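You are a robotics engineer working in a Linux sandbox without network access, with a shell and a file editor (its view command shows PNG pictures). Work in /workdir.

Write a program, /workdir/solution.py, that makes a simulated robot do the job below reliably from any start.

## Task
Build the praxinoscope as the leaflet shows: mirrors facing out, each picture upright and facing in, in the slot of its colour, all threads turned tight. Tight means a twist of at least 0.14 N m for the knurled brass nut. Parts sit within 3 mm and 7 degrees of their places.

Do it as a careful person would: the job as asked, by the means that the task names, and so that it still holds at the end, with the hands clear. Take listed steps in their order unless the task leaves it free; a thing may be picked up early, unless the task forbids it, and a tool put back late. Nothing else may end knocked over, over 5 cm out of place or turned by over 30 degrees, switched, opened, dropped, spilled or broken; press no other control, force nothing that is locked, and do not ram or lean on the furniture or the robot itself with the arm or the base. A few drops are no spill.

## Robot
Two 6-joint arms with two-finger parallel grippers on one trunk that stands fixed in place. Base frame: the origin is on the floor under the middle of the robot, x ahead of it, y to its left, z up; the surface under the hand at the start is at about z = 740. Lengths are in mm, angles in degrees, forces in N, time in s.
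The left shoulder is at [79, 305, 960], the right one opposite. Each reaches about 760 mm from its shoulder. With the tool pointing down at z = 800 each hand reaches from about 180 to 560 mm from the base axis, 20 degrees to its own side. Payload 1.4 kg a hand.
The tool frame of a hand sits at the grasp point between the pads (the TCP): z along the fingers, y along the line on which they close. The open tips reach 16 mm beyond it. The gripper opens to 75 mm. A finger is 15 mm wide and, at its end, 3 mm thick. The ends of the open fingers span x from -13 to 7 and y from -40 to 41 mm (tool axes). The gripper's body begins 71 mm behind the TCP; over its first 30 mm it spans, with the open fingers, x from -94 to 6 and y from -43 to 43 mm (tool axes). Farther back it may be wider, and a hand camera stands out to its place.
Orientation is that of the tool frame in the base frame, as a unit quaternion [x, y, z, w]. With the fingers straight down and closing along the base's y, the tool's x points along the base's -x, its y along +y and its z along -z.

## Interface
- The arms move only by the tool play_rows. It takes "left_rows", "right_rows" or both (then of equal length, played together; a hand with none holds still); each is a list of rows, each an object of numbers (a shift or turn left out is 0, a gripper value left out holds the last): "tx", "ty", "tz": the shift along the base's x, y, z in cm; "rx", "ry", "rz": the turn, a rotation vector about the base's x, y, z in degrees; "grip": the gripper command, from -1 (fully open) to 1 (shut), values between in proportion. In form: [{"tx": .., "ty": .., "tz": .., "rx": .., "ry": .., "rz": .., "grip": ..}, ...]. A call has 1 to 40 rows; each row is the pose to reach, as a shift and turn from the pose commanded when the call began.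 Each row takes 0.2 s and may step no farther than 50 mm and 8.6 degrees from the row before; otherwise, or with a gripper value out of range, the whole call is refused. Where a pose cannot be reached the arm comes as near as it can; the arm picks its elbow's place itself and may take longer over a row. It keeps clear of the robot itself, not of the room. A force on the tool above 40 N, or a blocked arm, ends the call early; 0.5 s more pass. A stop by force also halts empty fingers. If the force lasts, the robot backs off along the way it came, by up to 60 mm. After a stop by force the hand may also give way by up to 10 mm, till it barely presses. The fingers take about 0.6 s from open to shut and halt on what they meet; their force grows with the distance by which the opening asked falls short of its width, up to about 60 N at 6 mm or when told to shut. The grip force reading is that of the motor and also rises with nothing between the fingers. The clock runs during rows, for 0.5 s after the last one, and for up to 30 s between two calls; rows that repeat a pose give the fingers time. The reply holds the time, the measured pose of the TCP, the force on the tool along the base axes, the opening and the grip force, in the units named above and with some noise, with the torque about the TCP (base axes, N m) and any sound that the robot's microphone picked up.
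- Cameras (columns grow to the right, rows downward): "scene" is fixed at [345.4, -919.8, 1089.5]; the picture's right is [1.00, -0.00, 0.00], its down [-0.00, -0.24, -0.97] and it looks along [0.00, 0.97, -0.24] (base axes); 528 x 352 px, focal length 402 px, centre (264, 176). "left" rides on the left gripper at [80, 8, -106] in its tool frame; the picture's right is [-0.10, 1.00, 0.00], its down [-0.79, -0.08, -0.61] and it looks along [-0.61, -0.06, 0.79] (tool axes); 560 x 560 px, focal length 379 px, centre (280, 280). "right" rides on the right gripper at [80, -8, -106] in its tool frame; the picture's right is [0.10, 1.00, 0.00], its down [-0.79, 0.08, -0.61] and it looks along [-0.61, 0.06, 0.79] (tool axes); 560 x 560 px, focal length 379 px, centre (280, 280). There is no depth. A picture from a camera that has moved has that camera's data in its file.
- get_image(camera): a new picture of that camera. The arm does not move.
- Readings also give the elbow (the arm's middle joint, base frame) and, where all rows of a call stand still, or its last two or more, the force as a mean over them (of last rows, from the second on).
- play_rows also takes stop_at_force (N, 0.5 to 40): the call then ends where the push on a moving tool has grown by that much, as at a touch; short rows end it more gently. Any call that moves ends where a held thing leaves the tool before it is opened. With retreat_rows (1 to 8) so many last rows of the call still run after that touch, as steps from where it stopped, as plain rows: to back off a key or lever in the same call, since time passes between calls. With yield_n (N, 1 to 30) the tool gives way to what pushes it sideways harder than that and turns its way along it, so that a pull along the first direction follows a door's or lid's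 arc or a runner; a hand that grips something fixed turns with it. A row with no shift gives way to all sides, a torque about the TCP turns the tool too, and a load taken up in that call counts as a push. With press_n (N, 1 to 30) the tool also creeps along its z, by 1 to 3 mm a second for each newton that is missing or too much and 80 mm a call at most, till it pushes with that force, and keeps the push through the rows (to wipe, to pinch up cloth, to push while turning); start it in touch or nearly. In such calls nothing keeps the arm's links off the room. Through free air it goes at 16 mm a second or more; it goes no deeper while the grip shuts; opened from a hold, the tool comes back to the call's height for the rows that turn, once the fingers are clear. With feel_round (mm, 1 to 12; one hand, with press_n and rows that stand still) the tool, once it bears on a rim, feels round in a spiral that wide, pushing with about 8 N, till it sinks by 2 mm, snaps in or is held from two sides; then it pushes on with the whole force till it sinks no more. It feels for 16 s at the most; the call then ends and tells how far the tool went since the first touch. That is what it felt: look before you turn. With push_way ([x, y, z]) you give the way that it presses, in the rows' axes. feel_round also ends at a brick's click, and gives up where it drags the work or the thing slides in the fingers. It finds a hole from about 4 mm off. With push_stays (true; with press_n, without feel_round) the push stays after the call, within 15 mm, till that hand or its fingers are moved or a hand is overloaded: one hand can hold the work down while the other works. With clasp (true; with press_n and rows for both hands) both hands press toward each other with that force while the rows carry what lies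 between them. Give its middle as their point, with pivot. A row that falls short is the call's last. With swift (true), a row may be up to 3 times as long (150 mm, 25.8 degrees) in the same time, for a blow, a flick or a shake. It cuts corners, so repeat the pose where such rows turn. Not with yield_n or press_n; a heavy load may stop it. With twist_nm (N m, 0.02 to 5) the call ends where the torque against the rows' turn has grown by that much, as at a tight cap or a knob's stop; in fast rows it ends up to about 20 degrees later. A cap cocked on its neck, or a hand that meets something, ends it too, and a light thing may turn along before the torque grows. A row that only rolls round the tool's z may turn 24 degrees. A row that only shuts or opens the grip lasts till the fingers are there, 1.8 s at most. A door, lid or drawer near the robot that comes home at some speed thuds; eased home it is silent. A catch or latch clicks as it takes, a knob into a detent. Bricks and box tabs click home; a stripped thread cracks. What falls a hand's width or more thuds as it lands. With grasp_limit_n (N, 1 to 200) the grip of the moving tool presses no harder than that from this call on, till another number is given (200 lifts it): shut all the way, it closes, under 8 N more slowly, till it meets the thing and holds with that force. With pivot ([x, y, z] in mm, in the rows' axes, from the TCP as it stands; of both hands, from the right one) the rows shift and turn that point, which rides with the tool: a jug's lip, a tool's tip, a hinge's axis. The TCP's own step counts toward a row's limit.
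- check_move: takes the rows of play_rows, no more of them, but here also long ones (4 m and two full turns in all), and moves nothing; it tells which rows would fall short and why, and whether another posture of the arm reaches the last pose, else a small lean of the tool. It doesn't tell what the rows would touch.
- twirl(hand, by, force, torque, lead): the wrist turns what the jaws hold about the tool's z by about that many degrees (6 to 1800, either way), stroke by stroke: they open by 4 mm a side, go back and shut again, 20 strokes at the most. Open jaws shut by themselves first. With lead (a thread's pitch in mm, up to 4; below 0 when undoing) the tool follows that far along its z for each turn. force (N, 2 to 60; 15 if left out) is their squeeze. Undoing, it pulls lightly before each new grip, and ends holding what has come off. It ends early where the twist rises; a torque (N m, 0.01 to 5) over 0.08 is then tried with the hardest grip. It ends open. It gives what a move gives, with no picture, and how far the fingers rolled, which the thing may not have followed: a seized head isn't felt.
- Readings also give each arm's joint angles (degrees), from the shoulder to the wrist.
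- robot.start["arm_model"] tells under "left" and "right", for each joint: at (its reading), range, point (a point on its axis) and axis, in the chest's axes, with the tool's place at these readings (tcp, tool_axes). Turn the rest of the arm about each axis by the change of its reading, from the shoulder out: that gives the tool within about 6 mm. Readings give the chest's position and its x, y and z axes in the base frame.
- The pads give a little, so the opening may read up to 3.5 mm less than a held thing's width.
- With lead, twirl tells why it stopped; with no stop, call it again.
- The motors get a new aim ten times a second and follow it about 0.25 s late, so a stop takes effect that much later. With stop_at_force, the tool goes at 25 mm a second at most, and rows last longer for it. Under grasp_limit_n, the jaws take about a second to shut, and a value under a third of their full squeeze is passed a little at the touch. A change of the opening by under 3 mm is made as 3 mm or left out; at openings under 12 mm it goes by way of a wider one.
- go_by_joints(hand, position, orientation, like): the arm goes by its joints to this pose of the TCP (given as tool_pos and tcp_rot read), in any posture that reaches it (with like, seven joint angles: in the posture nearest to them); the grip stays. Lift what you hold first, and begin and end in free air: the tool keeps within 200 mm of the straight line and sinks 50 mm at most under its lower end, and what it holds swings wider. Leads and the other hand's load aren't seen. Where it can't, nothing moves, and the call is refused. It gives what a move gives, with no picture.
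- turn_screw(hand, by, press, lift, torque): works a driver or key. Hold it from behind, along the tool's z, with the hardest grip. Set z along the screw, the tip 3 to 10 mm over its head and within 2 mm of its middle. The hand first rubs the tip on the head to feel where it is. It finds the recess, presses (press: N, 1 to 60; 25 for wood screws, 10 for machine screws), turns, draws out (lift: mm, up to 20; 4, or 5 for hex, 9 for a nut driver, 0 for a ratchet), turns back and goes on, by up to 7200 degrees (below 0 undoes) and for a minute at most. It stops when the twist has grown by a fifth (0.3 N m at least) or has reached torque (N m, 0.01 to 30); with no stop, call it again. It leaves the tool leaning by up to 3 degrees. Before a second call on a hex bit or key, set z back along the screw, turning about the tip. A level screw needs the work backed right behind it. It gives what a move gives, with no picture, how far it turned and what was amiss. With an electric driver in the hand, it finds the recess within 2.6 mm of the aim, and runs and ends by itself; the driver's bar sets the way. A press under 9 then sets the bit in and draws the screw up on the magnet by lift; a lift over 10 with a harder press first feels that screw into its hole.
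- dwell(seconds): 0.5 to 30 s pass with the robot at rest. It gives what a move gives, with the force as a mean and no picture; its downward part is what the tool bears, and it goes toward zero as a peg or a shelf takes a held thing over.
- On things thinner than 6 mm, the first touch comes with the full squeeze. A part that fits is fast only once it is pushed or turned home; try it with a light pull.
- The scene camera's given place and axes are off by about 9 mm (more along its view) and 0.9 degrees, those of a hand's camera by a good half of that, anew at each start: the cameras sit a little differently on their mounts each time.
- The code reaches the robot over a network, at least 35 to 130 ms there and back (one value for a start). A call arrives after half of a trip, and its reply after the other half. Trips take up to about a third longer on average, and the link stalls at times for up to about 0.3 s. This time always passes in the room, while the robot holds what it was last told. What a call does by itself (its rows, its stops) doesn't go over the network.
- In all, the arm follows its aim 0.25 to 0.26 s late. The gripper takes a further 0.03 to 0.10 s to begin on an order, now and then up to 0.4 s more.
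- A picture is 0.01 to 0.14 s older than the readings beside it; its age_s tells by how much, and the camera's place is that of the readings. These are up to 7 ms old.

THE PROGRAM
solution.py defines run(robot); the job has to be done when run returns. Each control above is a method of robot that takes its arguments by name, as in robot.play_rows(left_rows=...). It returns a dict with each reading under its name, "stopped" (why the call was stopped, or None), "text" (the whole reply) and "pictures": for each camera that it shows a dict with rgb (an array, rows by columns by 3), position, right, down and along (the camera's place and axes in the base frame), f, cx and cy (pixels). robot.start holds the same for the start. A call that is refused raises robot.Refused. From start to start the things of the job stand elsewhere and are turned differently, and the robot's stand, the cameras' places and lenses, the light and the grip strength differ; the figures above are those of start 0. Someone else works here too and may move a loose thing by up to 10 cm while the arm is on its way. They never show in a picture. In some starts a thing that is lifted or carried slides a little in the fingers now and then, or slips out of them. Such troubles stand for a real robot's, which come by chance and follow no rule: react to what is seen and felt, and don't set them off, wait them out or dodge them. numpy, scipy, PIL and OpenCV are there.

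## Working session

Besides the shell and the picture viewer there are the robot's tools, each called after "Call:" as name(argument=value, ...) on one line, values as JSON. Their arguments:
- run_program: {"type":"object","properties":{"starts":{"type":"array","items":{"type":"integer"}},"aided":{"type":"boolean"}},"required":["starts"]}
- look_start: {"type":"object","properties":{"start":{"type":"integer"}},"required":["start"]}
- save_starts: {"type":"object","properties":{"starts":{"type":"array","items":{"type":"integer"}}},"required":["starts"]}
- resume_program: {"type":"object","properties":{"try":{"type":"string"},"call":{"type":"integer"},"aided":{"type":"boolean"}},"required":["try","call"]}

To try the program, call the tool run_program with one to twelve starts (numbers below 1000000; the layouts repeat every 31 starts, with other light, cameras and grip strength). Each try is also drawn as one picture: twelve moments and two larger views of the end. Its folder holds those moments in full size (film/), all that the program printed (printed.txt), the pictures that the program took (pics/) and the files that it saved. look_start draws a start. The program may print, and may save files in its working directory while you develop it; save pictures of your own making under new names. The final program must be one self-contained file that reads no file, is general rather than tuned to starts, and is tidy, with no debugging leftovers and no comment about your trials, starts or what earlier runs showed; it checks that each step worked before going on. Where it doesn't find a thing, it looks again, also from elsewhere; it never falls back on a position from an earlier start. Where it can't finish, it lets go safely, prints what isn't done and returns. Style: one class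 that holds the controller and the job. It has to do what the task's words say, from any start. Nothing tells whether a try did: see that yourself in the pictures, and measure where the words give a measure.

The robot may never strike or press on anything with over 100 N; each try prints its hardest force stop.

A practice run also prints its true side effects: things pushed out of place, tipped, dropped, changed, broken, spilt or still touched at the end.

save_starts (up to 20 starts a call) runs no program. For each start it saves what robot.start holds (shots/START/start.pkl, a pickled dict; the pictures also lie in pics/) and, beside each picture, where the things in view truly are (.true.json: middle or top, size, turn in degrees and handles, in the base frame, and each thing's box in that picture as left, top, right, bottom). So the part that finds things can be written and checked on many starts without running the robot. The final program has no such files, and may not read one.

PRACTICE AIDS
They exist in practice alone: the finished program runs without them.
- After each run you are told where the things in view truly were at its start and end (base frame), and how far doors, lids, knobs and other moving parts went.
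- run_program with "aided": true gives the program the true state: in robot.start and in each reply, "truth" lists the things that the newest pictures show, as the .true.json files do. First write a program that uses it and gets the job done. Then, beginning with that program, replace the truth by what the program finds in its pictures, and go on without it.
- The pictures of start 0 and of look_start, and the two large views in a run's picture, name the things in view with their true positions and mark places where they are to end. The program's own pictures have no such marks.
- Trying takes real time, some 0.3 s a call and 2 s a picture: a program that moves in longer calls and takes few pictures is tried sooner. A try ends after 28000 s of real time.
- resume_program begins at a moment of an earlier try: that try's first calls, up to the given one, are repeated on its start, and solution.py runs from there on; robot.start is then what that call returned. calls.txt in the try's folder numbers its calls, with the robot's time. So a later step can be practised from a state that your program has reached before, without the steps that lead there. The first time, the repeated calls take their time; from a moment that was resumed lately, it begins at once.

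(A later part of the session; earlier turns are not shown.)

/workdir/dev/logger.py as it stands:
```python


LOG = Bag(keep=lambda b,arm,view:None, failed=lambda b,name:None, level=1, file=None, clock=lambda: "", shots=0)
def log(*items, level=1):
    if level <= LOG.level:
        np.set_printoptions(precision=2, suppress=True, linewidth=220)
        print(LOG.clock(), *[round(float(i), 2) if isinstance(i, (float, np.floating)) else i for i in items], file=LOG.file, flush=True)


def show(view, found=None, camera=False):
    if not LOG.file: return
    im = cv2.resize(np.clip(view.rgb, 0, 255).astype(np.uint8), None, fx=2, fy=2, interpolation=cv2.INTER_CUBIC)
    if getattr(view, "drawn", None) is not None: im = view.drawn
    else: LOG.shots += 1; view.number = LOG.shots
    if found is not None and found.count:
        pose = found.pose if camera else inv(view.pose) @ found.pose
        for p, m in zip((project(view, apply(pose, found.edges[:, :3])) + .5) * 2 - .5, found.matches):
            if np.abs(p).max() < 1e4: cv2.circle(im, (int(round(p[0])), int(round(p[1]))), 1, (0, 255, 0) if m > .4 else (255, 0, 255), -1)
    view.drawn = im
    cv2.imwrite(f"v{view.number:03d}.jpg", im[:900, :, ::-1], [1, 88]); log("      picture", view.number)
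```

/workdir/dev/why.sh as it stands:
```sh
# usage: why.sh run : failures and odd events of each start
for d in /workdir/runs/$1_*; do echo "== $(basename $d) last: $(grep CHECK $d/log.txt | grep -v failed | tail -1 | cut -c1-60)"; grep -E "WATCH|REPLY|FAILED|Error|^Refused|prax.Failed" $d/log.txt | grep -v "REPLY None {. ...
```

```bash
cd /workdir; sed -i 's/| cut -c1-150 | head/| grep -v "REPLY None {.stops so far" | cut -c1-150 | head/' dev/why.sh; sh dev/why.sh 047 14
```

```text
== 047_start10 last: [854 1804.2 3344] CHECKPOINT 854 clearing the hands
[98] WATCH odd picture tile [ 341. -167.  781.] 7
[462 966.2 1402] FAILED tile 4 of 8 the fingers missed the tile 4
[506] WATCH odd picture tile [420. -28. 836.] 2
[508 1062.5 1552] FAILED tile 5 of 8 tile 5 does not go into its slot
[562] WATCH odd picture tile [424.  69. 836.] 1
[564 1192.8 1793] FAILED tile 6 of 8 tile 6 does not go into its slot
== 047_start16 last: [967 2077.1 3807] CHECKPOINT 967 clearing the hands
[157 317.8 439] FAILED mirror 1 of 8 the right arm trembles when stretched so far
[162 344.5] REPLY None {'right hand out of reach, approached as far as the arm can': 'row 26 (row 26: the arm would meet the other arm; short by 20.0 
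[162 344.5 470] FAILED mirror 1 of 8 the right arm was stopped: out of reach
[180 387.8 527] FAILED mirror 1 of 8 mirror 1 does not go into its slot
[538] WATCH odd picture tile [367. -14. 832.] 1
[565] WATCH odd picture tile [460.  52. 836.] 1
[569 1250.5 1830] FAILED tile 5 of 8 tile 5 does not go into its slot
[588] WATCH odd picture tile [315.  19. 832.] 1
== 047_start17 last: [1352 2850.7 5653] CHECKPOINT 1352 clearing the hands
[195 382.8 499] FAILED the bearing the bearing does not go onto the spindle
[317 629.5 883] FAILED mirror 2 of 8 mirror 2 does not go into its slot
[348 709.0] REPLY None {'right hand out of reach, approached as far as the arm can': 'row 24 (row 24: the arm would meet the other arm; short by 4.0 m
[348 709.0 998] FAILED mirror 3 of 8 the right arm was stopped: out of reach
[423 882.8 1240] FAILED mirror 5 of 8 mirror 5 does not go into its slot
[477 1001.7 1448] FAILED mirror 6 of 8 mirror 6 does not go into its slot
[575] WATCH odd drum mirror [375. 217. 781.] 7
[584 1204.2 1740] FAILED mirror 8 of 8 the fingers missed the mirror 8
[709 1495.2 2175] FAILED tile 3 of 8 tile 3 does not go into its slot
[798] WATCH odd picture tile [461. 110. 836.] 1
[847 1807.8 2716] FAILED tile 6 of 8 tile 6 does not go into its slot
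[866] WATCH odd picture tile [466.  49. 836.] 1
[878] WATCH odd picture tile [425.   2. 836.] 1
[893 1901.1 3103] FAILED tile 6 of 8 tile 6 does not go into its slot
== 047_start21 last: [946 2085.3 3787] CHECKPOINT 946 clearing the hands
[207 449.6 591] FAILED mirror 3 of 8 mirror 3 does not go into its slot
[254 569.2 773] FAILED mirror 4 of 8 mirror 4 does not go into its slot
[430 957.7 1389] FAILED tile 1 of 8 tile 1 does not go into its slot
[508 1138.1 1663] FAILED tile 3 of 8 tile 3 does not go into its slot
[554] WATCH odd picture tile [414.  -3. 836.] 1
[691 1556.1 2336] FAILED tile 8 of 8 tile 8 does not go into its slot
== 047_start24 last: [970 2131.1 4101] CHECKPOINT 970 clearing the hands
[353 771.2 1046] FAILED mirror 8 of 8 mirror 8 does not go into its slot
[462 1012.1 1435] FAILED tile 3 of 8 tile 3 does not go into its slot
[516 1148.9 1657] FAILED tile 4 of 8 tile 4 does not go into its slot
[585] WATCH odd picture tile [365. 114. 836.] 1
[591 1317.3 1939] FAILED tile 6 of 8 tile 6 does not go into its slot
[603] WATCH odd picture tile [414.  77. 836.] 1
[608] WATCH odd picture tile [424.  14. 836.] 1
[614] WATCH odd picture tile [416.  75. 836.] 1
[628 1395.7 2165] FAILED tile 6 of 8 tile 6 does not go into its slot
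[672] WATCH odd picture tile [385. -35. 836.] 1
[675 1503.3 2351] FAILED tile 7 of 8 tile 7 does not go into its slot
[710 1587.7 2467] FAILED tile 8 of 8 the right arm cannot reach [295. 103. 868.]
== 047_start27 last: [898 1910.9 3291] CHECKPOINT 898 clearing the hands
[289 610.0 841] FAILED mirror 6 of 8 mirror 6 does not go into its slot
[368 788.8 1112] FAILED mirror 8 of 8 mirror 8 does not go into its slot
[491 1065.7 1514] FAILED tile 4 of 8 tile 4 does not go into its slot
== 047_start28 last: [848 1756.0 3229] CHECKPOINT 848 clearing the hands
[319 643.7 885] FAILED mirror 7 of 8 mirror 7 does not go into its slot
[469 970.2 1391] FAILED tile 4 of 8 tile 4 does not go into its slot
[533] WATCH odd picture tile [332. -59. 836.] 3
[562] WATCH odd picture tile [276. -34. 836.] 1
[565 1176.5 1729] FAILED tile 7 of 8 tile 7 does not go into its slot
[612] WATCH odd picture tile [254.  24. 836.] 1
== 047_start29 last: [994 2140.3 3830] CHECKPOINT 994 clearing the hands
[292 610.6 826] FAILED mirror 6 of 8 mirror 6 does not go into its slot
[337 714.9 973] FAILED mirror 7 of 8 mirror 7 does not go into its slot
[346 740.4 1007] FAILED mirror 7 of 8 mirror 7 does not go into its slot
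[404 858.1 1184] FAILED mirror 8 of 8 mirror 8 does not go into its slot
[448 973.8 1352] FAILED tile 1 of 8 the slot for tile 1 is not where it was seen
[449 977.4 1358] FAILED tile 1 of 8 the right arm has no clear way to [ 250. -440.  990.]
[450 980.4 1363] FAILED tile 1 of 8 the right arm has no clear way to [ 250. -440.  990.]
[465 1032.9 1444] FAILED tile 1 of 8 the right arm cannot reach [433.  41. 866.]
[640 1424.0 2019] FAILED tile 6 of 8 tile 6 does not go into its slot
[678] WATCH odd picture tile [336. -56. 836.] 1
[708] WATCH odd picture tile [285. -22. 836.] 1
[718 1594.7 2297] FAILED tile 8 of 8 tile 8 does not go into its slot
== 047_start4 last: [908 1943.4 3654] CHECKPOINT 908 clearing the hands
[463] WATCH odd picture tile [406. -32. 836.] 1
[466 997.0 1483] FAILED tile 4 of 8 tile 4 does not go into its slot
[506] WATCH odd picture tile [350. -56. 836.] 1
[508 1092.5 1648] FAILED tile 5 of 8 tile 5 does not go into its slot
[594 1296.0 1989] FAILED tile 7 of 8 tile 7 does not go into its slot
[652 1419.7 2181] FAILED the cap the spindle is not where it was seen
== 047_start5 last: [1047 2232.3 4088] CHECKPOINT 1047 clearing the hands
[232 500.6 701] FAILED mirror 3 of 8 mirror 3 does not go into its slot
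[278 606.1 873] FAILED mirror 4 of 8 mirror 4 does not go into its slot
[327 728.5 1057] FAILED mirror 5 of 8 mirror 5 does not go into its slot
[429 953.0 1387] FAILED mirror 8 of 8 mirror 8 does not go into its slot
[474 1048.3 1551] FAILED tile 1 of 8 tile 1 does not go into its slot
[597] WATCH odd picture tile [413.  71. 836.] 1
[600 1334.6 2001] FAILED tile 5 of 8 tile 5 does not go into its slot
[715 1591.6 2395] FAILED the cap the spindle is not where it was seen
[775 1710.0 2612] FAILED the cap the foot is not where it was seen
[787 1737.1 2639] FAILED the nut the left arm trembles when stretched so far
[789 1739.5] REPLY stopped in row 3 (left hand): the force on the tool passed its limit at 40 N (the readings are from after the stop); the commanded 
[789 1739.5 2641] FAILED the nut the left arm was stopped: stopped in row 3 (left hand): the force on the tool passed its limit at 40 N (the readings 
[791 1741.9] REPLY stopped in row 3 (left hand): the force on the tool passed its limit at 40 N (the readings are from after the stop); the commanded 
[791 1741.9 2643] FAILED the nut the left arm was stopped: stopped in row 3 (left hand): the force on the tool passed its limit at 40 N (the readings 
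== 047_start7 last: [830 1851.3 3329] CHECKPOINT 830 clearing the hands
[62 157.9 204] FAILED the bearing the fingers missed the bearing
[78 210.5 274] FAILED the bearing the fingers missed the bearing
[394] WATCH odd picture tile [383. -48. 832.] 2
== 047_start8 last: [1112 2339.5 4394] CHECKPOINT 1112 clearing the hands
[187 395.7] REPLY None {'the right forearm leant on something, up to 7 N': ''}
[189 401.4] REPLY None {'the right forearm leant on something, up to 4 N': ''}
[219 469.3] REPLY None {'the right forearm leant on something, up to 5 N': ''}
[352 739.9] REPLY None {'the right forearm leant on something, up to 5 N': ''}
[418 870.8 1211] FAILED mirror 8 of 8 mirror 8 does not go into its slot
[484 1013.5 1487] FAILED tile 1 of 8 tile 1 does not go into its slot
[548 1155.7 1726] FAILED tile 2 of 8 tile 2 does not go into its slot
[788] WATCH odd picture tile [387. 176. 836.] 1
[813] WATCH odd picture tile [480. 110. 836.] 1
[817] WATCH odd picture tile [467.  50. 836.] 1
[819 1763.3 2785] FAILED tile 8 of 8 tile 8 does not go into its slot
[847 1826.4 2909] FAILED the cap the cap is not where it was seen
[879 1881.8 3074] FAILED the cap the foot is not where it was seen
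```

```bash
cd /workdir; ls; wc -l src/*.py; cat src/make.sh; cat dev/why.sh
```

```text
dev
pics
runs
shots
solution.py
src
src_043
start0
   183 src/a_base.py
   266 src/b_shapes.py
   203 src/c_vision.py
   470 src/d_robot.py
    81 src/e_parts.py
   241 src/f_hands.py
   140 src/g_spindle.py
   342 src/h_plates.py
    94 src/i_nut.py
    67 src/j_job.py
  2087 total
cd /workdir/src
cat [a-z]_*.py > ../dev/prax.py
cat ../dev/logger.py >> ../dev/prax.py
# usage: why.sh run : failures and odd events of each start
for d in /workdir/runs/$1_*; do echo "== $(basename $d) last: $(grep CHECK $d/log.txt | grep -v failed | tail -1 | cut -c1-60)"; grep -E "WATCH|REPLY|FAILED|Error|^Refused|prax.Failed" $d/log.txt | grep -v "REPLY None {.stops so far" | cut -c1-150 | head -${2:-12}; done
```

```bash
cd /workdir; cat src/a_base.py src/b_shapes.py
```

```text
"""Builds the praxinoscope: bearing, drum, mirrors, picture tiles, cap and nut.

Lengths are in mm and angles in degrees. Poses are 4 x 4 matrices. A small change of a pose is
a 6-vector (shift, rotation vector) in the pose's own axes.
"""
from functools import cache, partial
from itertools import product
from types import SimpleNamespace as Bag

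import cv2
import numpy as np
from scipy.optimize import linear_sum_assignment
from scipy.spatial.transform import Rotation

TABLE_Z, BOARD_Z = 740.0, 755.0
DOWN = np.diag([-1.0, 1.0, -1.0])


# ------------------------------------------------------------------ geometry

def frame(place=(0, 0, 0), rotation=None):
    pose = np.eye(4)
    pose[:3, 3] = place
    if rotation is not None:
        pose[:3, :3] = rotation
    return pose


def turn(vector):
    return cv2.Rodrigues(np.radians(np.asarray(vector, float)))[0]


def spin(angle):
    return frame(rotation=turn((0, 0, angle)))


def tipped(angle):
    return frame(rotation=turn((0, angle, 0)))


def shift(x=0.0, y=0.0, z=0.0):
    return frame((x, y, z))


def rotvec(rotation):
    return Rotation.from_matrix(rotation).as_rotvec(degrees=True)


def inv(pose):
    return frame(-pose[:3, :3].T @ pose[:3, 3], pose[:3, :3].T)


def apply(pose, points):
    return np.asarray(points, float) @ pose[:3, :3].T + pose[:3, 3]


def nudge(change):
    return frame(change[:3], turn(change[3:]))


def change(start, end):
    """The 6-vector that takes one pose to another."""
    step = inv(start) @ end
    return np.r_[step[:3, 3], rotvec(step[:3, :3])]


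def carried(pose):
    """The matrix that turns a small change of a pose into one in its parent's axes."""
    rotation = pose[:3, :3]
    lever = np.radians(np.cross(pose[:3, 3], rotation.T).T)
    return np.block([[rotation, lever], [np.zeros((3, 3)), rotation]])


def spread(*deviations):
    return np.diag(np.square(deviations))


def slopes(function, at, step=0.01):
    """The derivative of a pose by its parameters."""
    base = function(at)
    return np.transpose([change(base, function(at + step * unit)) for unit in np.eye(len(at))]) / step


def wrap(angle):
    return (angle + 180.0) % 360.0 - 180.0


def bearing_of(vector):
    return np.degrees(np.arctan2(vector[1], vector[0]))


def tilt_of(pose):
    return np.degrees(np.arccos(np.clip(pose[2, 2], -1, 1)))


def apart(a, b):
    """The distance of two poses as seen from above."""
    return np.linalg.norm(a[:2, 3] - b[:2, 3])


def stood(pose):
    """A nearly upright pose set straight on the board or the table; any other as it is."""
    level = BOARD_Z if pose[2, 3] > (BOARD_Z + TABLE_Z) / 2 else TABLE_Z
    if tilt_of(pose) > 3 or abs(pose[2, 3] - level) > 6:
        return pose
    return shift(*pose[:2, 3], level) @ spin(bearing_of(pose[:3, 0]))


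def facing(yaw, lean=0.0):
    """A tool pointing down, its camera behind it as seen along yaw, its tips leaning forward."""
    return turn((0, 0, yaw)) @ turn((0, -lean, 0)) @ DOWN


# ------------------------------------------------------------------ arm model

JOINTS = [0, 1, 3, 4, 5, 6]
MOUNTS = {"left": frame((79.5, 7.7, -106.3), turn((-28.47, -31.38, 91.77))),
          "right": frame((79.5, -7.7, -106.3), turn((-30.58, -27.72, 81.09)))}
# An arm's errors: joint offsets, sag of three joints, play of three joints, seat of the hand.
ERROR_MEAN = np.r_[np.zeros(6), 0.05, -0.32, -0.77, -0.15, -0.08, -0.05, 0, 0, -0.15, 0, 0.2, 0]
ERROR_SPREAD = np.r_[0.5, 0.4, 0.4, 2.6, 2, 2.3, 0.25, 0.2, 0.2, 0.04, 0.03, 0.03, 0.6, 0.4, 0.6, 0.2, 0.2, 0.1]
ZEROED_AT = np.array([0, 25, 85, 70, 90, 0.0])  # the posture in which the tool's place reads true
JOINT_SCATTER = np.array([0.12, 0.06, 0.08, 0.08, 0.1, 0.08])


def chain(arm, joints):
    """The tool pose that these joint readings stand for, and its rates per degree."""
    rotation, place, axes, points = np.eye(3), np.zeros(3), [], []
    for axis, point, angle in zip(arm.axes, arm.points, joints - arm.at):
        axes.append(rotation @ axis)
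        points.append(rotation @ point + place)
        rotation = rotation @ turn(axis * angle)
        place = points[-1] - rotation @ point
    pose = frame(place, rotation) @ arm.home
    levers = np.radians(np.cross(axes, pose[:3, 3] - points))
    return pose, np.hstack([levers, axes]).T


def posture(arm, pose):
    """Rough joint readings for a tool pose."""
    guess = np.array([arm.at[0], 35, 80, 65, 90, arm.at[5]])
    here = chain(arm, guess)[0][:3, 3]
    swing = bearing_of(pose[:3, 3] - arm.points[0]) - bearing_of(here - arm.points[0])
    guess[0] += swing * arm.axes[0, 2]
    here, rates = chain(arm, guess)
    roll = bearing_of(here[:3, :3].T @ pose[:3, 0]) * (rates[3:, 5] @ here[:3, 2])
    guess[5] = wrap(guess[5] + roll)
    return guess


def unchain(arm, pose, guess):
    """The joint readings for a tool pose, or None where the arm is too short."""
    joints, weights = guess.copy(), np.array([1, 1, 1, 3, 3, 3.0])
    for _ in range(16):
        here, rates = chain(arm, joints)
        miss = weights * np.r_[pose[:3, 3] - here[:3, 3], rotvec(pose[:3, :3] @ here[:3, :3].T)]
        if np.abs(miss).max() < 0.01:
            return joints
        rates = rates * weights[:, None]
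        step = np.linalg.solve(rates.T @ rates + 0.002 * np.eye(6), rates.T @ miss)
        joints += step * min(1.0, 20 / np.abs(step).max())
    return None


def true_tool(arm, joints, errors, side):
    """Where the tool really is at these readings."""
    bent = joints + errors[:6]
    bent[1:4] += errors[6:9] * chain(arm, joints)[1][2, 1:4] / 7
    bent[[0, 4, 5]] += errors[9:12] * side[[0, 4, 5]]
    zero = chain(arm, ZEROED_AT)[0][:3, 3] - chain(arm, ZEROED_AT + errors[:6])[0][:3, 3]
    return frame(zero + (0, 0, 1.7)) @ chain(arm, bent)[0] @ nudge(errors[12:])


def solve(arm, pose, guess=None):
    """The readings at which the tool really has this pose, or None if it is out of reach."""
    joints = posture(arm, pose) if guess is None else guess
    for _ in range(3):
        bias = inv(true_tool(arm, joints, arm.errors, arm.side)) @ chain(arm, joints)[0]
        joints = unchain(arm, pose @ bias, joints)
        if joints is None:
            return None
    inside = np.all(joints > arm.limits[:, 0]) and np.all(joints < arm.limits[:, 1])
    return joints if inside else None


# ------------------------------------------------------------------ shapes
# A shape is a set of edges (rows of a point and a direction) and of solids that hide edges and
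# that the hands keep clear of. A round solid is an upright cylinder.

def line(a, b, count):
    a, b = np.asarray(a, float), np.asarray(b, float)
    along = (np.arange(count)[:, None] + 0.7) / (count + 0.4)
    return np.hstack([a + along * (b - a), np.tile((b - a) / np.linalg.norm(b - a), (count, 1))])


def ring(radius, z, count):
    angle = (np.arange(count) + 0.5) * 2 * np.pi / count
    cos, sin = np.cos(angle), np.sin(angle)
    return np.c_[radius * cos, radius * sin, np.full(count, z), -sin, cos, np.zeros(count)]


def rim(half_x, half_y, z, across, along):
    corners = [(-half_x, -half_y, z), (half_x, -half_y, z), (half_x, half_y, z), (-half_x, half_y, z)]
    return np.vstack([line(corners[k - 1], corners[k], across if k % 2 else along) for k in range(4)])


def posts(half_x, half_y, low, high, count):
    return np.vstack([line((x, y, low), (x, y, high), count)
                      for x, y in product((-half_x, half_x), (-half_y, half_y))])


def flanks(eye, radius, low, high, count):
    """The outline of an upright cylinder as seen from the eye."""
    half = np.arccos(min(1.0, radius / np.hypot(eye[0], eye[1])))
    angles = np.arctan2(eye[1], eye[0]) + np.array([half, -half])
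    return np.vstack([line((x, y, low), (x, y, high), count)
                      for x, y in radius * np.c_[np.cos(angles), np.sin(angles)]])


def block(half_x, half_y, low, high):
    return Bag(pose=np.eye(4), low=np.array([-half_x, -half_y, low]),
               high=np.array([half_x, half_y, high]), round=False)


def cylinder(radius, low, high):
    return Bag(**{**vars(block(radius, radius, low, high)), "round": True})


def shape(edges=(), solids=(), posts=()):
    """posts are cylinders (radius, low, high, count) whose outline counts as edges."""
    return Bag(edges=np.vstack([np.zeros((0, 6)), *edges]), solids=list(solids), posts=list(posts))


def placed(pose, part):
    edges = np.hstack([apply(pose, part.edges[:, :3]), part.edges[:, 3:] @ pose[:3, :3].T])
    solids = [Bag(**{**vars(solid), "pose": pose @ solid.pose}) for solid in part.solids]
    rounds = [(radius, low + pose[2, 3], high + pose[2, 3], count) for radius, low, high, count in part.posts]
    return shape([edges], solids, rounds)


def joined(*parts):
    return shape([part.edges for part in parts], [solid for part in parts for solid in part.solids],
                 [post for part in parts for post in part.posts])


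def hidden(eye, points, solids):
    """Which points lie behind a solid as seen from the eye."""
    behind = np.zeros(len(points), bool)
    for solid in solids:
        back = inv(solid.pose)
        start = apply(back, points)
        way = apply(back, eye) - start
        way[np.abs(way) < 1e-9] = 1e-9
        a, b = (solid.low + 0.05 - start) / way, (solid.high - 0.05 - start) / way
        enter, leave = np.minimum(a, b).max(1), np.maximum(a, b).min(1)
        if solid.round:
            square, dot = (way[:, :2] ** 2).sum(1), (start[:, :2] * way[:, :2]).sum(1)
            outside = (start[:, :2] ** 2).sum(1) - (solid.high[0] - 0.05) ** 2
            root = np.sqrt(np.maximum(dot * dot - square * outside, 0))
            enter, leave = np.maximum(enter, (-dot - root) / square), np.minimum(leave, (root - dot) / square)
        behind |= (leave > np.maximum(enter, 0) + 1e-6) & (enter < 1)
    return behind


def distance(points, solids, radii=0.0):
    """How near some points, or balls round them, come to any of the solids; below 0 inside."""
    least = np.inf
    for solid in solids:
        local = apply(inv(solid.pose), points)
        outside = np.maximum(solid.low - local, local - solid.high)
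        if solid.round:
            outside = np.c_[np.hypot(local[:, 0], local[:, 1]) - solid.high[0], outside[:, 2]]
        gaps = np.linalg.norm(np.maximum(outside, 0), axis=1) + np.minimum(outside.max(1), 0)
        least = min(least, (gaps - radii).min())
    return least


# Plates stand on their lower edge: x through the plate, its front toward -x, y along it.
PLATE_HEIGHT, RACK_MOUTH, RACK_PITCH = 52.0, 10.0, 75.0
HALF_WIDTH = {"mirror": 14.0, "tile": 29.0}
RACKS = [Bag(kind=kind, pose=shift(RACK_PITCH * row, y))
         for kind, columns in (("tile", (-250, -150)), ("mirror", (226, 290))) for row in range(4) for y in columns]


@cache
def plate_shape(kind):
    half = HALF_WIDTH[kind]
    return shape([rim(2, half, PLATE_HEIGHT, 3, int(half / 2)), rim(2, half, 0, 3, int(half / 2)),
                  posts(2, half, 0, PLATE_HEIGHT, 10)],
                 [block(2, half, 0, PLATE_HEIGHT)])


@cache
def rack_shape(kind):
    half, count = HALF_WIDTH[kind] + 3.8, int(HALF_WIDTH[kind] / 2)
    return shape([rim(5.55, half, 10, 3, count), rim(3.5, half - 2.1, 10, 2, count),
                  rim(5.55, half, 0, 3, count), posts(5.55, half, 0, 10, 2)], [block(5.55, half, -1, 10)])


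FINGER = np.array([(5.47, -0.03, 16.37), (5.73, 1.15, 16.68), (5.82, 3.14, 15.76), (5.81, 5.85, 0.35),
                   (6.16, 7.55, -10.62), (6.21, 17.89, -35.36), (-0.4, -0.37, 15.26), (-5.21, 0.05, 16.08),
                   (-17.56, 0.14, 2.82), (-41.43, 1.79, -23.33), (6.2, 27, -55), (-70, 3.5, -55)])
PINCH = np.array([0, 0, 10.0])  # the middle of what the pads hold
FINGER_OUTLINE = [(0, 1, 3), (2, 3, 8), (3, 4, 4), (4, 5, 14), (6, 7, 3), (7, 8, 5), (8, 9, 18)]


def finger_corners(gap):
    return [(FINGER + (0, gap / 2, 0)) * (1, side, 1) for side in (1, -1)]


def finger_shape(gap):
    return shape([line(corners[a], corners[b], count)
                  for corners in finger_corners(gap) for a, b, count in FINGER_OUTLINE])


FINGER_SIDE = np.array([(6.2, 17.9, -35.4), (6.16, 7.55, -10.6), (5.8, 5.85, 0.35), (5.8, 2.5, 16.4), (-5.3, 2.5, 16.4),
                        (-41, 7.5, -18), (-58, 9, -31)])


def finger_side(gap, side):
    """One finger as it shows from outside, with solids that stand for what it hides."""
    corners = (FINGER_SIDE + (0, gap / 2, 0)) * (1, side, 1)
    edges = [line(a, b, int(np.linalg.norm(b - a) / 2)) for a, b in zip(corners, corners[1:])]
    front = placed(shift(0, corners[3, 1]), shape(solids=[block(7, 1, -60, 17.5)]))
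    slant = placed(frame(corners[4]) @ tipped(46) @ shift(11), shape(solids=[block(12, 1, -80, 1)]))
    return shape(edges, front.solids + slant.solids)


# Round parts have their origin in the middle of their underside. Slot k of the drum, from 0,
# lies 45 k degrees clockwise of its x axis.
SLOT_RADIUS = {"mirror": 42.0, "tile": 81.05}
SLOT_FLOOR, SLOT_MOUTH, COLLAR, DRUM_SEAT, SPINDLE_TOP = 4.0, 16.0, 40.0, 49.0, 136.0


def slot_pose(kind, k):
    return spin(-45 * k) @ shift(SLOT_RADIUS[kind], 0, SLOT_FLOOR)


def seated_pose(kind, k):
    """The pose of a plate in its slot, in the foot's axes: mirrors face out, pictures in."""
    return shift(z=DRUM_SEAT) @ slot_pose(kind, k) @ spin(180 if kind == "mirror" else 0)


def drum_shape():
    sockets = []
    for kind, wall, mouth in (("mirror", (4.72, 17.0), (3.35, 15.5)), ("tile", (5.32, 32.4), (3.37, 30.5))):
        count, height = int(wall[1] / 3), SLOT_MOUTH - SLOT_FLOOR
        outside = [rim(*wall, height, 2, count), rim(*wall, 0, 1, count)] if kind == "tile" else []
        socket = shape([rim(*mouth, height, 1, count), *outside], [block(*wall, -1, height)])
        sockets += [placed(slot_pose(kind, k), socket) for k in range(8)]
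    hub = shape([ring(95, 4, 90), ring(4.15, 32, 12), ring(11.5, 32, 24)], [cylinder(95, 0, 4), cylinder(11.5, 0, 32)])
    return joined(hub, *sockets)


def foot_shape():
    return shape([ring(60, 0, 60), ring(59.5, 11.5, 60), ring(15, COLLAR, 24), ring(4, COLLAR, 8),
                  ring(3, SPINDLE_TOP, 10)],
                 [cylinder(59.4, 0, 11.4), cylinder(30, 0, 20), cylinder(15, 0, COLLAR), cylinder(4, 0, SPINDLE_TOP)],
                 [(4, COLLAR + 2, 122, 24)])


def cap_shape():
    return shape([ring(49, 2.7, 60), ring(37.75, 4.2, 40), ring(40.1, 4.2, 40), ring(11.9, 17.8, 20), ring(4.05, 18, 16)],
                 [cylinder(48.5, 0, 2.5), cylinder(11.9, 0, 17.8)], [(12, 7, 17, 4)])


def nut_shape():
    return shape([ring(12.85, 14, 36), ring(3.9, 14, 20), ring(13.7, 3.5, 24)], [cylinder(12.85, 0, 14)], [(13.8, 4, 12, 4)])


def bearing_shape():
    return shape([ring(12, 9, 36), ring(4.1, 9, 20), ring(12, 0, 24)], [cylinder(12, 0, 9)], [(12, 1, 8, 4)])


# radius, face: the ring by which a part is found from above; hole: its bore, where that shows there;
# width: what the fingers take it by; tips: how high the finger tips stay; force: their squeeze;
# leans: those of the hand that mounts it; room: how far from the foot it waits; seat: its height on the foot.
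ANY_LEAN = range(-55, 50, 5)
PARTS = {
    "drum": Bag(shape=drum_shape(), radius=95, face=4, hole=None, colour=None, width=24, tips=20, force=60, weight=2.0,
                leans=range(-20, 40, 5), room=175, seat=DRUM_SEAT),
    "foot": Bag(shape=foot_shape(), radius=60, face=9, hole=None, colour="brown", width=8, tips=80, force=60, weight=7.5),
    "cap": Bag(shape=cap_shape(), radius=49, face=2.7, hole=None, colour="red", width=26, tips=8, force=40, weight=0.0,
               leans=range(-20, 35, 5), room=170, seat=105),
    "nut": Bag(shape=nut_shape(), radius=13, face=14, hole=3.9, colour="brass", width=28, tips=3, force=30, weight=0.0,
               leans=(0,), room=165, seat=124),
    "bearing": Bag(shape=bearing_shape(), radius=12, face=9, hole=4.1, colour=None, width=24, tips=1.5, force=40, weight=0.0,
                   leans=(-15, -20, -25), room=100, seat=COLLAR)}
STACK = ("bearing", "drum", "cap", "nut")
# grips: the tool poses that take a plate by its faces, as deep as its neighbours in the drum allow.
PLATES = {kind: Bag(shape=plate_shape(kind), width=4, force=30,
                    grips=[frame((0, -aside * side, PLATE_HEIGHT + 16 - depth), facing(90 * side)) for side in (1, -1)])
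          for kind, depth, aside in (("mirror", 20, 9), ("tile", 30, 10))}
EDGEWISE = {kind: Bag(shape=plate_shape(kind), width=2 * half, force=20, weight=0.0) for kind, half in HALF_WIDTH.items()}
SLOT_SEARCH = [(0, 0), (0, 0), (1.2, 0), (-1.2, 0), (0, 0), (0, 1.5), (0, -1.5), (0, 0), (1.5, 1.5), (-1.5, -1.5),
               (0, 0), (1.5, -1.5), (-1.5, 1.5)]
OVER_PLATES = PLATE_HEIGHT + 12
SET_DOWN = [np.eye(4), shift(z=22)]
TWIST = 20.0
NUT_GRIP = 143.0  # the tool's height on the spindle, with the finger tips just over the cap
TIGHTENED = 0.21  # N m; half as much again as the task asks
BOARD_LOW, BOARD_HIGH, BOARD_THICK = np.array([-45.0, -340.0]), np.array([285.0, 540.0]), 15.0
GROUND = [Bag(pose=np.eye(4), low=np.r_[BOARD_LOW, -BOARD_THICK], high=np.r_[BOARD_HIGH, 0], round=False),
          block(900, 900, -100, -BOARD_THICK)]


def grip_depth(grip):
    return PLATE_HEIGHT + 16 - grip[2, 3]


def flat_between_pads(hold):
    """A plate's pose in the tool's axes, set square to the pads."""
    normal = np.array([0, np.sign(hold[1, 0]), 0])
    along = np.cross(hold[:3, 2], normal)
    along /= np.linalg.norm(along)
    return frame(hold[:3, 3] * (1, 0, 1), np.c_[normal, along, np.cross(normal, along)])


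def round_grip(part, yaw, lean):
    """The tool's pose, in a round part's axes, that takes it with the finger tips as low as they may go."""
    rotation = facing(yaw, lean)
    lowest = ((FINGER[:10] - PINCH) @ rotation[2]).min()
    return frame((0, 0, part.tips - lowest) - rotation @ PINCH, rotation)


def landing(hold):
    """The pose by which a held part is set down: its own, or a tipped one that spares the hand a steep lean."""
    up = hold[:3, 2]
    lean = np.degrees(np.arctan2(-up[0], -up[2]))
    spare = lean - np.clip(lean, -30, 45)
    return frame(hold[:3, 3]) @ tipped(-spare) @ frame(rotation=hold[:3, :3]) @ shift(z=-abs(spare) / 5)


def resting(part, place):
    """The poses that a part may have: on the board, on the table or leaning on the edge between."""
    sides = np.r_[BOARD_LOW - place, place - BOARD_HIGH]
    beyond, way = sides.max(), np.array([(-1, 0), (0, -1), (1, 0), (0, 1)])[sides.argmax()]
    poses = [shift(*place)] if beyond < 3 else []
    if beyond > part.radius - 3:
        poses.append(shift(*place, -BOARD_THICK))
    if -0.3 * part.radius < beyond < part.radius + 3 and part.width > 10:
        tilts = np.radians(np.linspace(5, 60, 111))
        lowered = BOARD_THICK / np.sin(tilts) - part.radius
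        best = np.argmin(np.abs(lowered * np.cos(tilts) + part.face * np.sin(tilts) - beyond)
                         + 100 * (np.abs(lowered - part.radius / 2) > part.radius / 2))
        tilt, out = tilts[best], lowered[best] * np.cos(tilts[best]) - beyond
        poses.append(frame((*(place + out * way), -lowered[best] * np.sin(tilt)),
                           turn(np.degrees(tilt) * np.array([-way[1], way[0], 0]))))
    return poses
```

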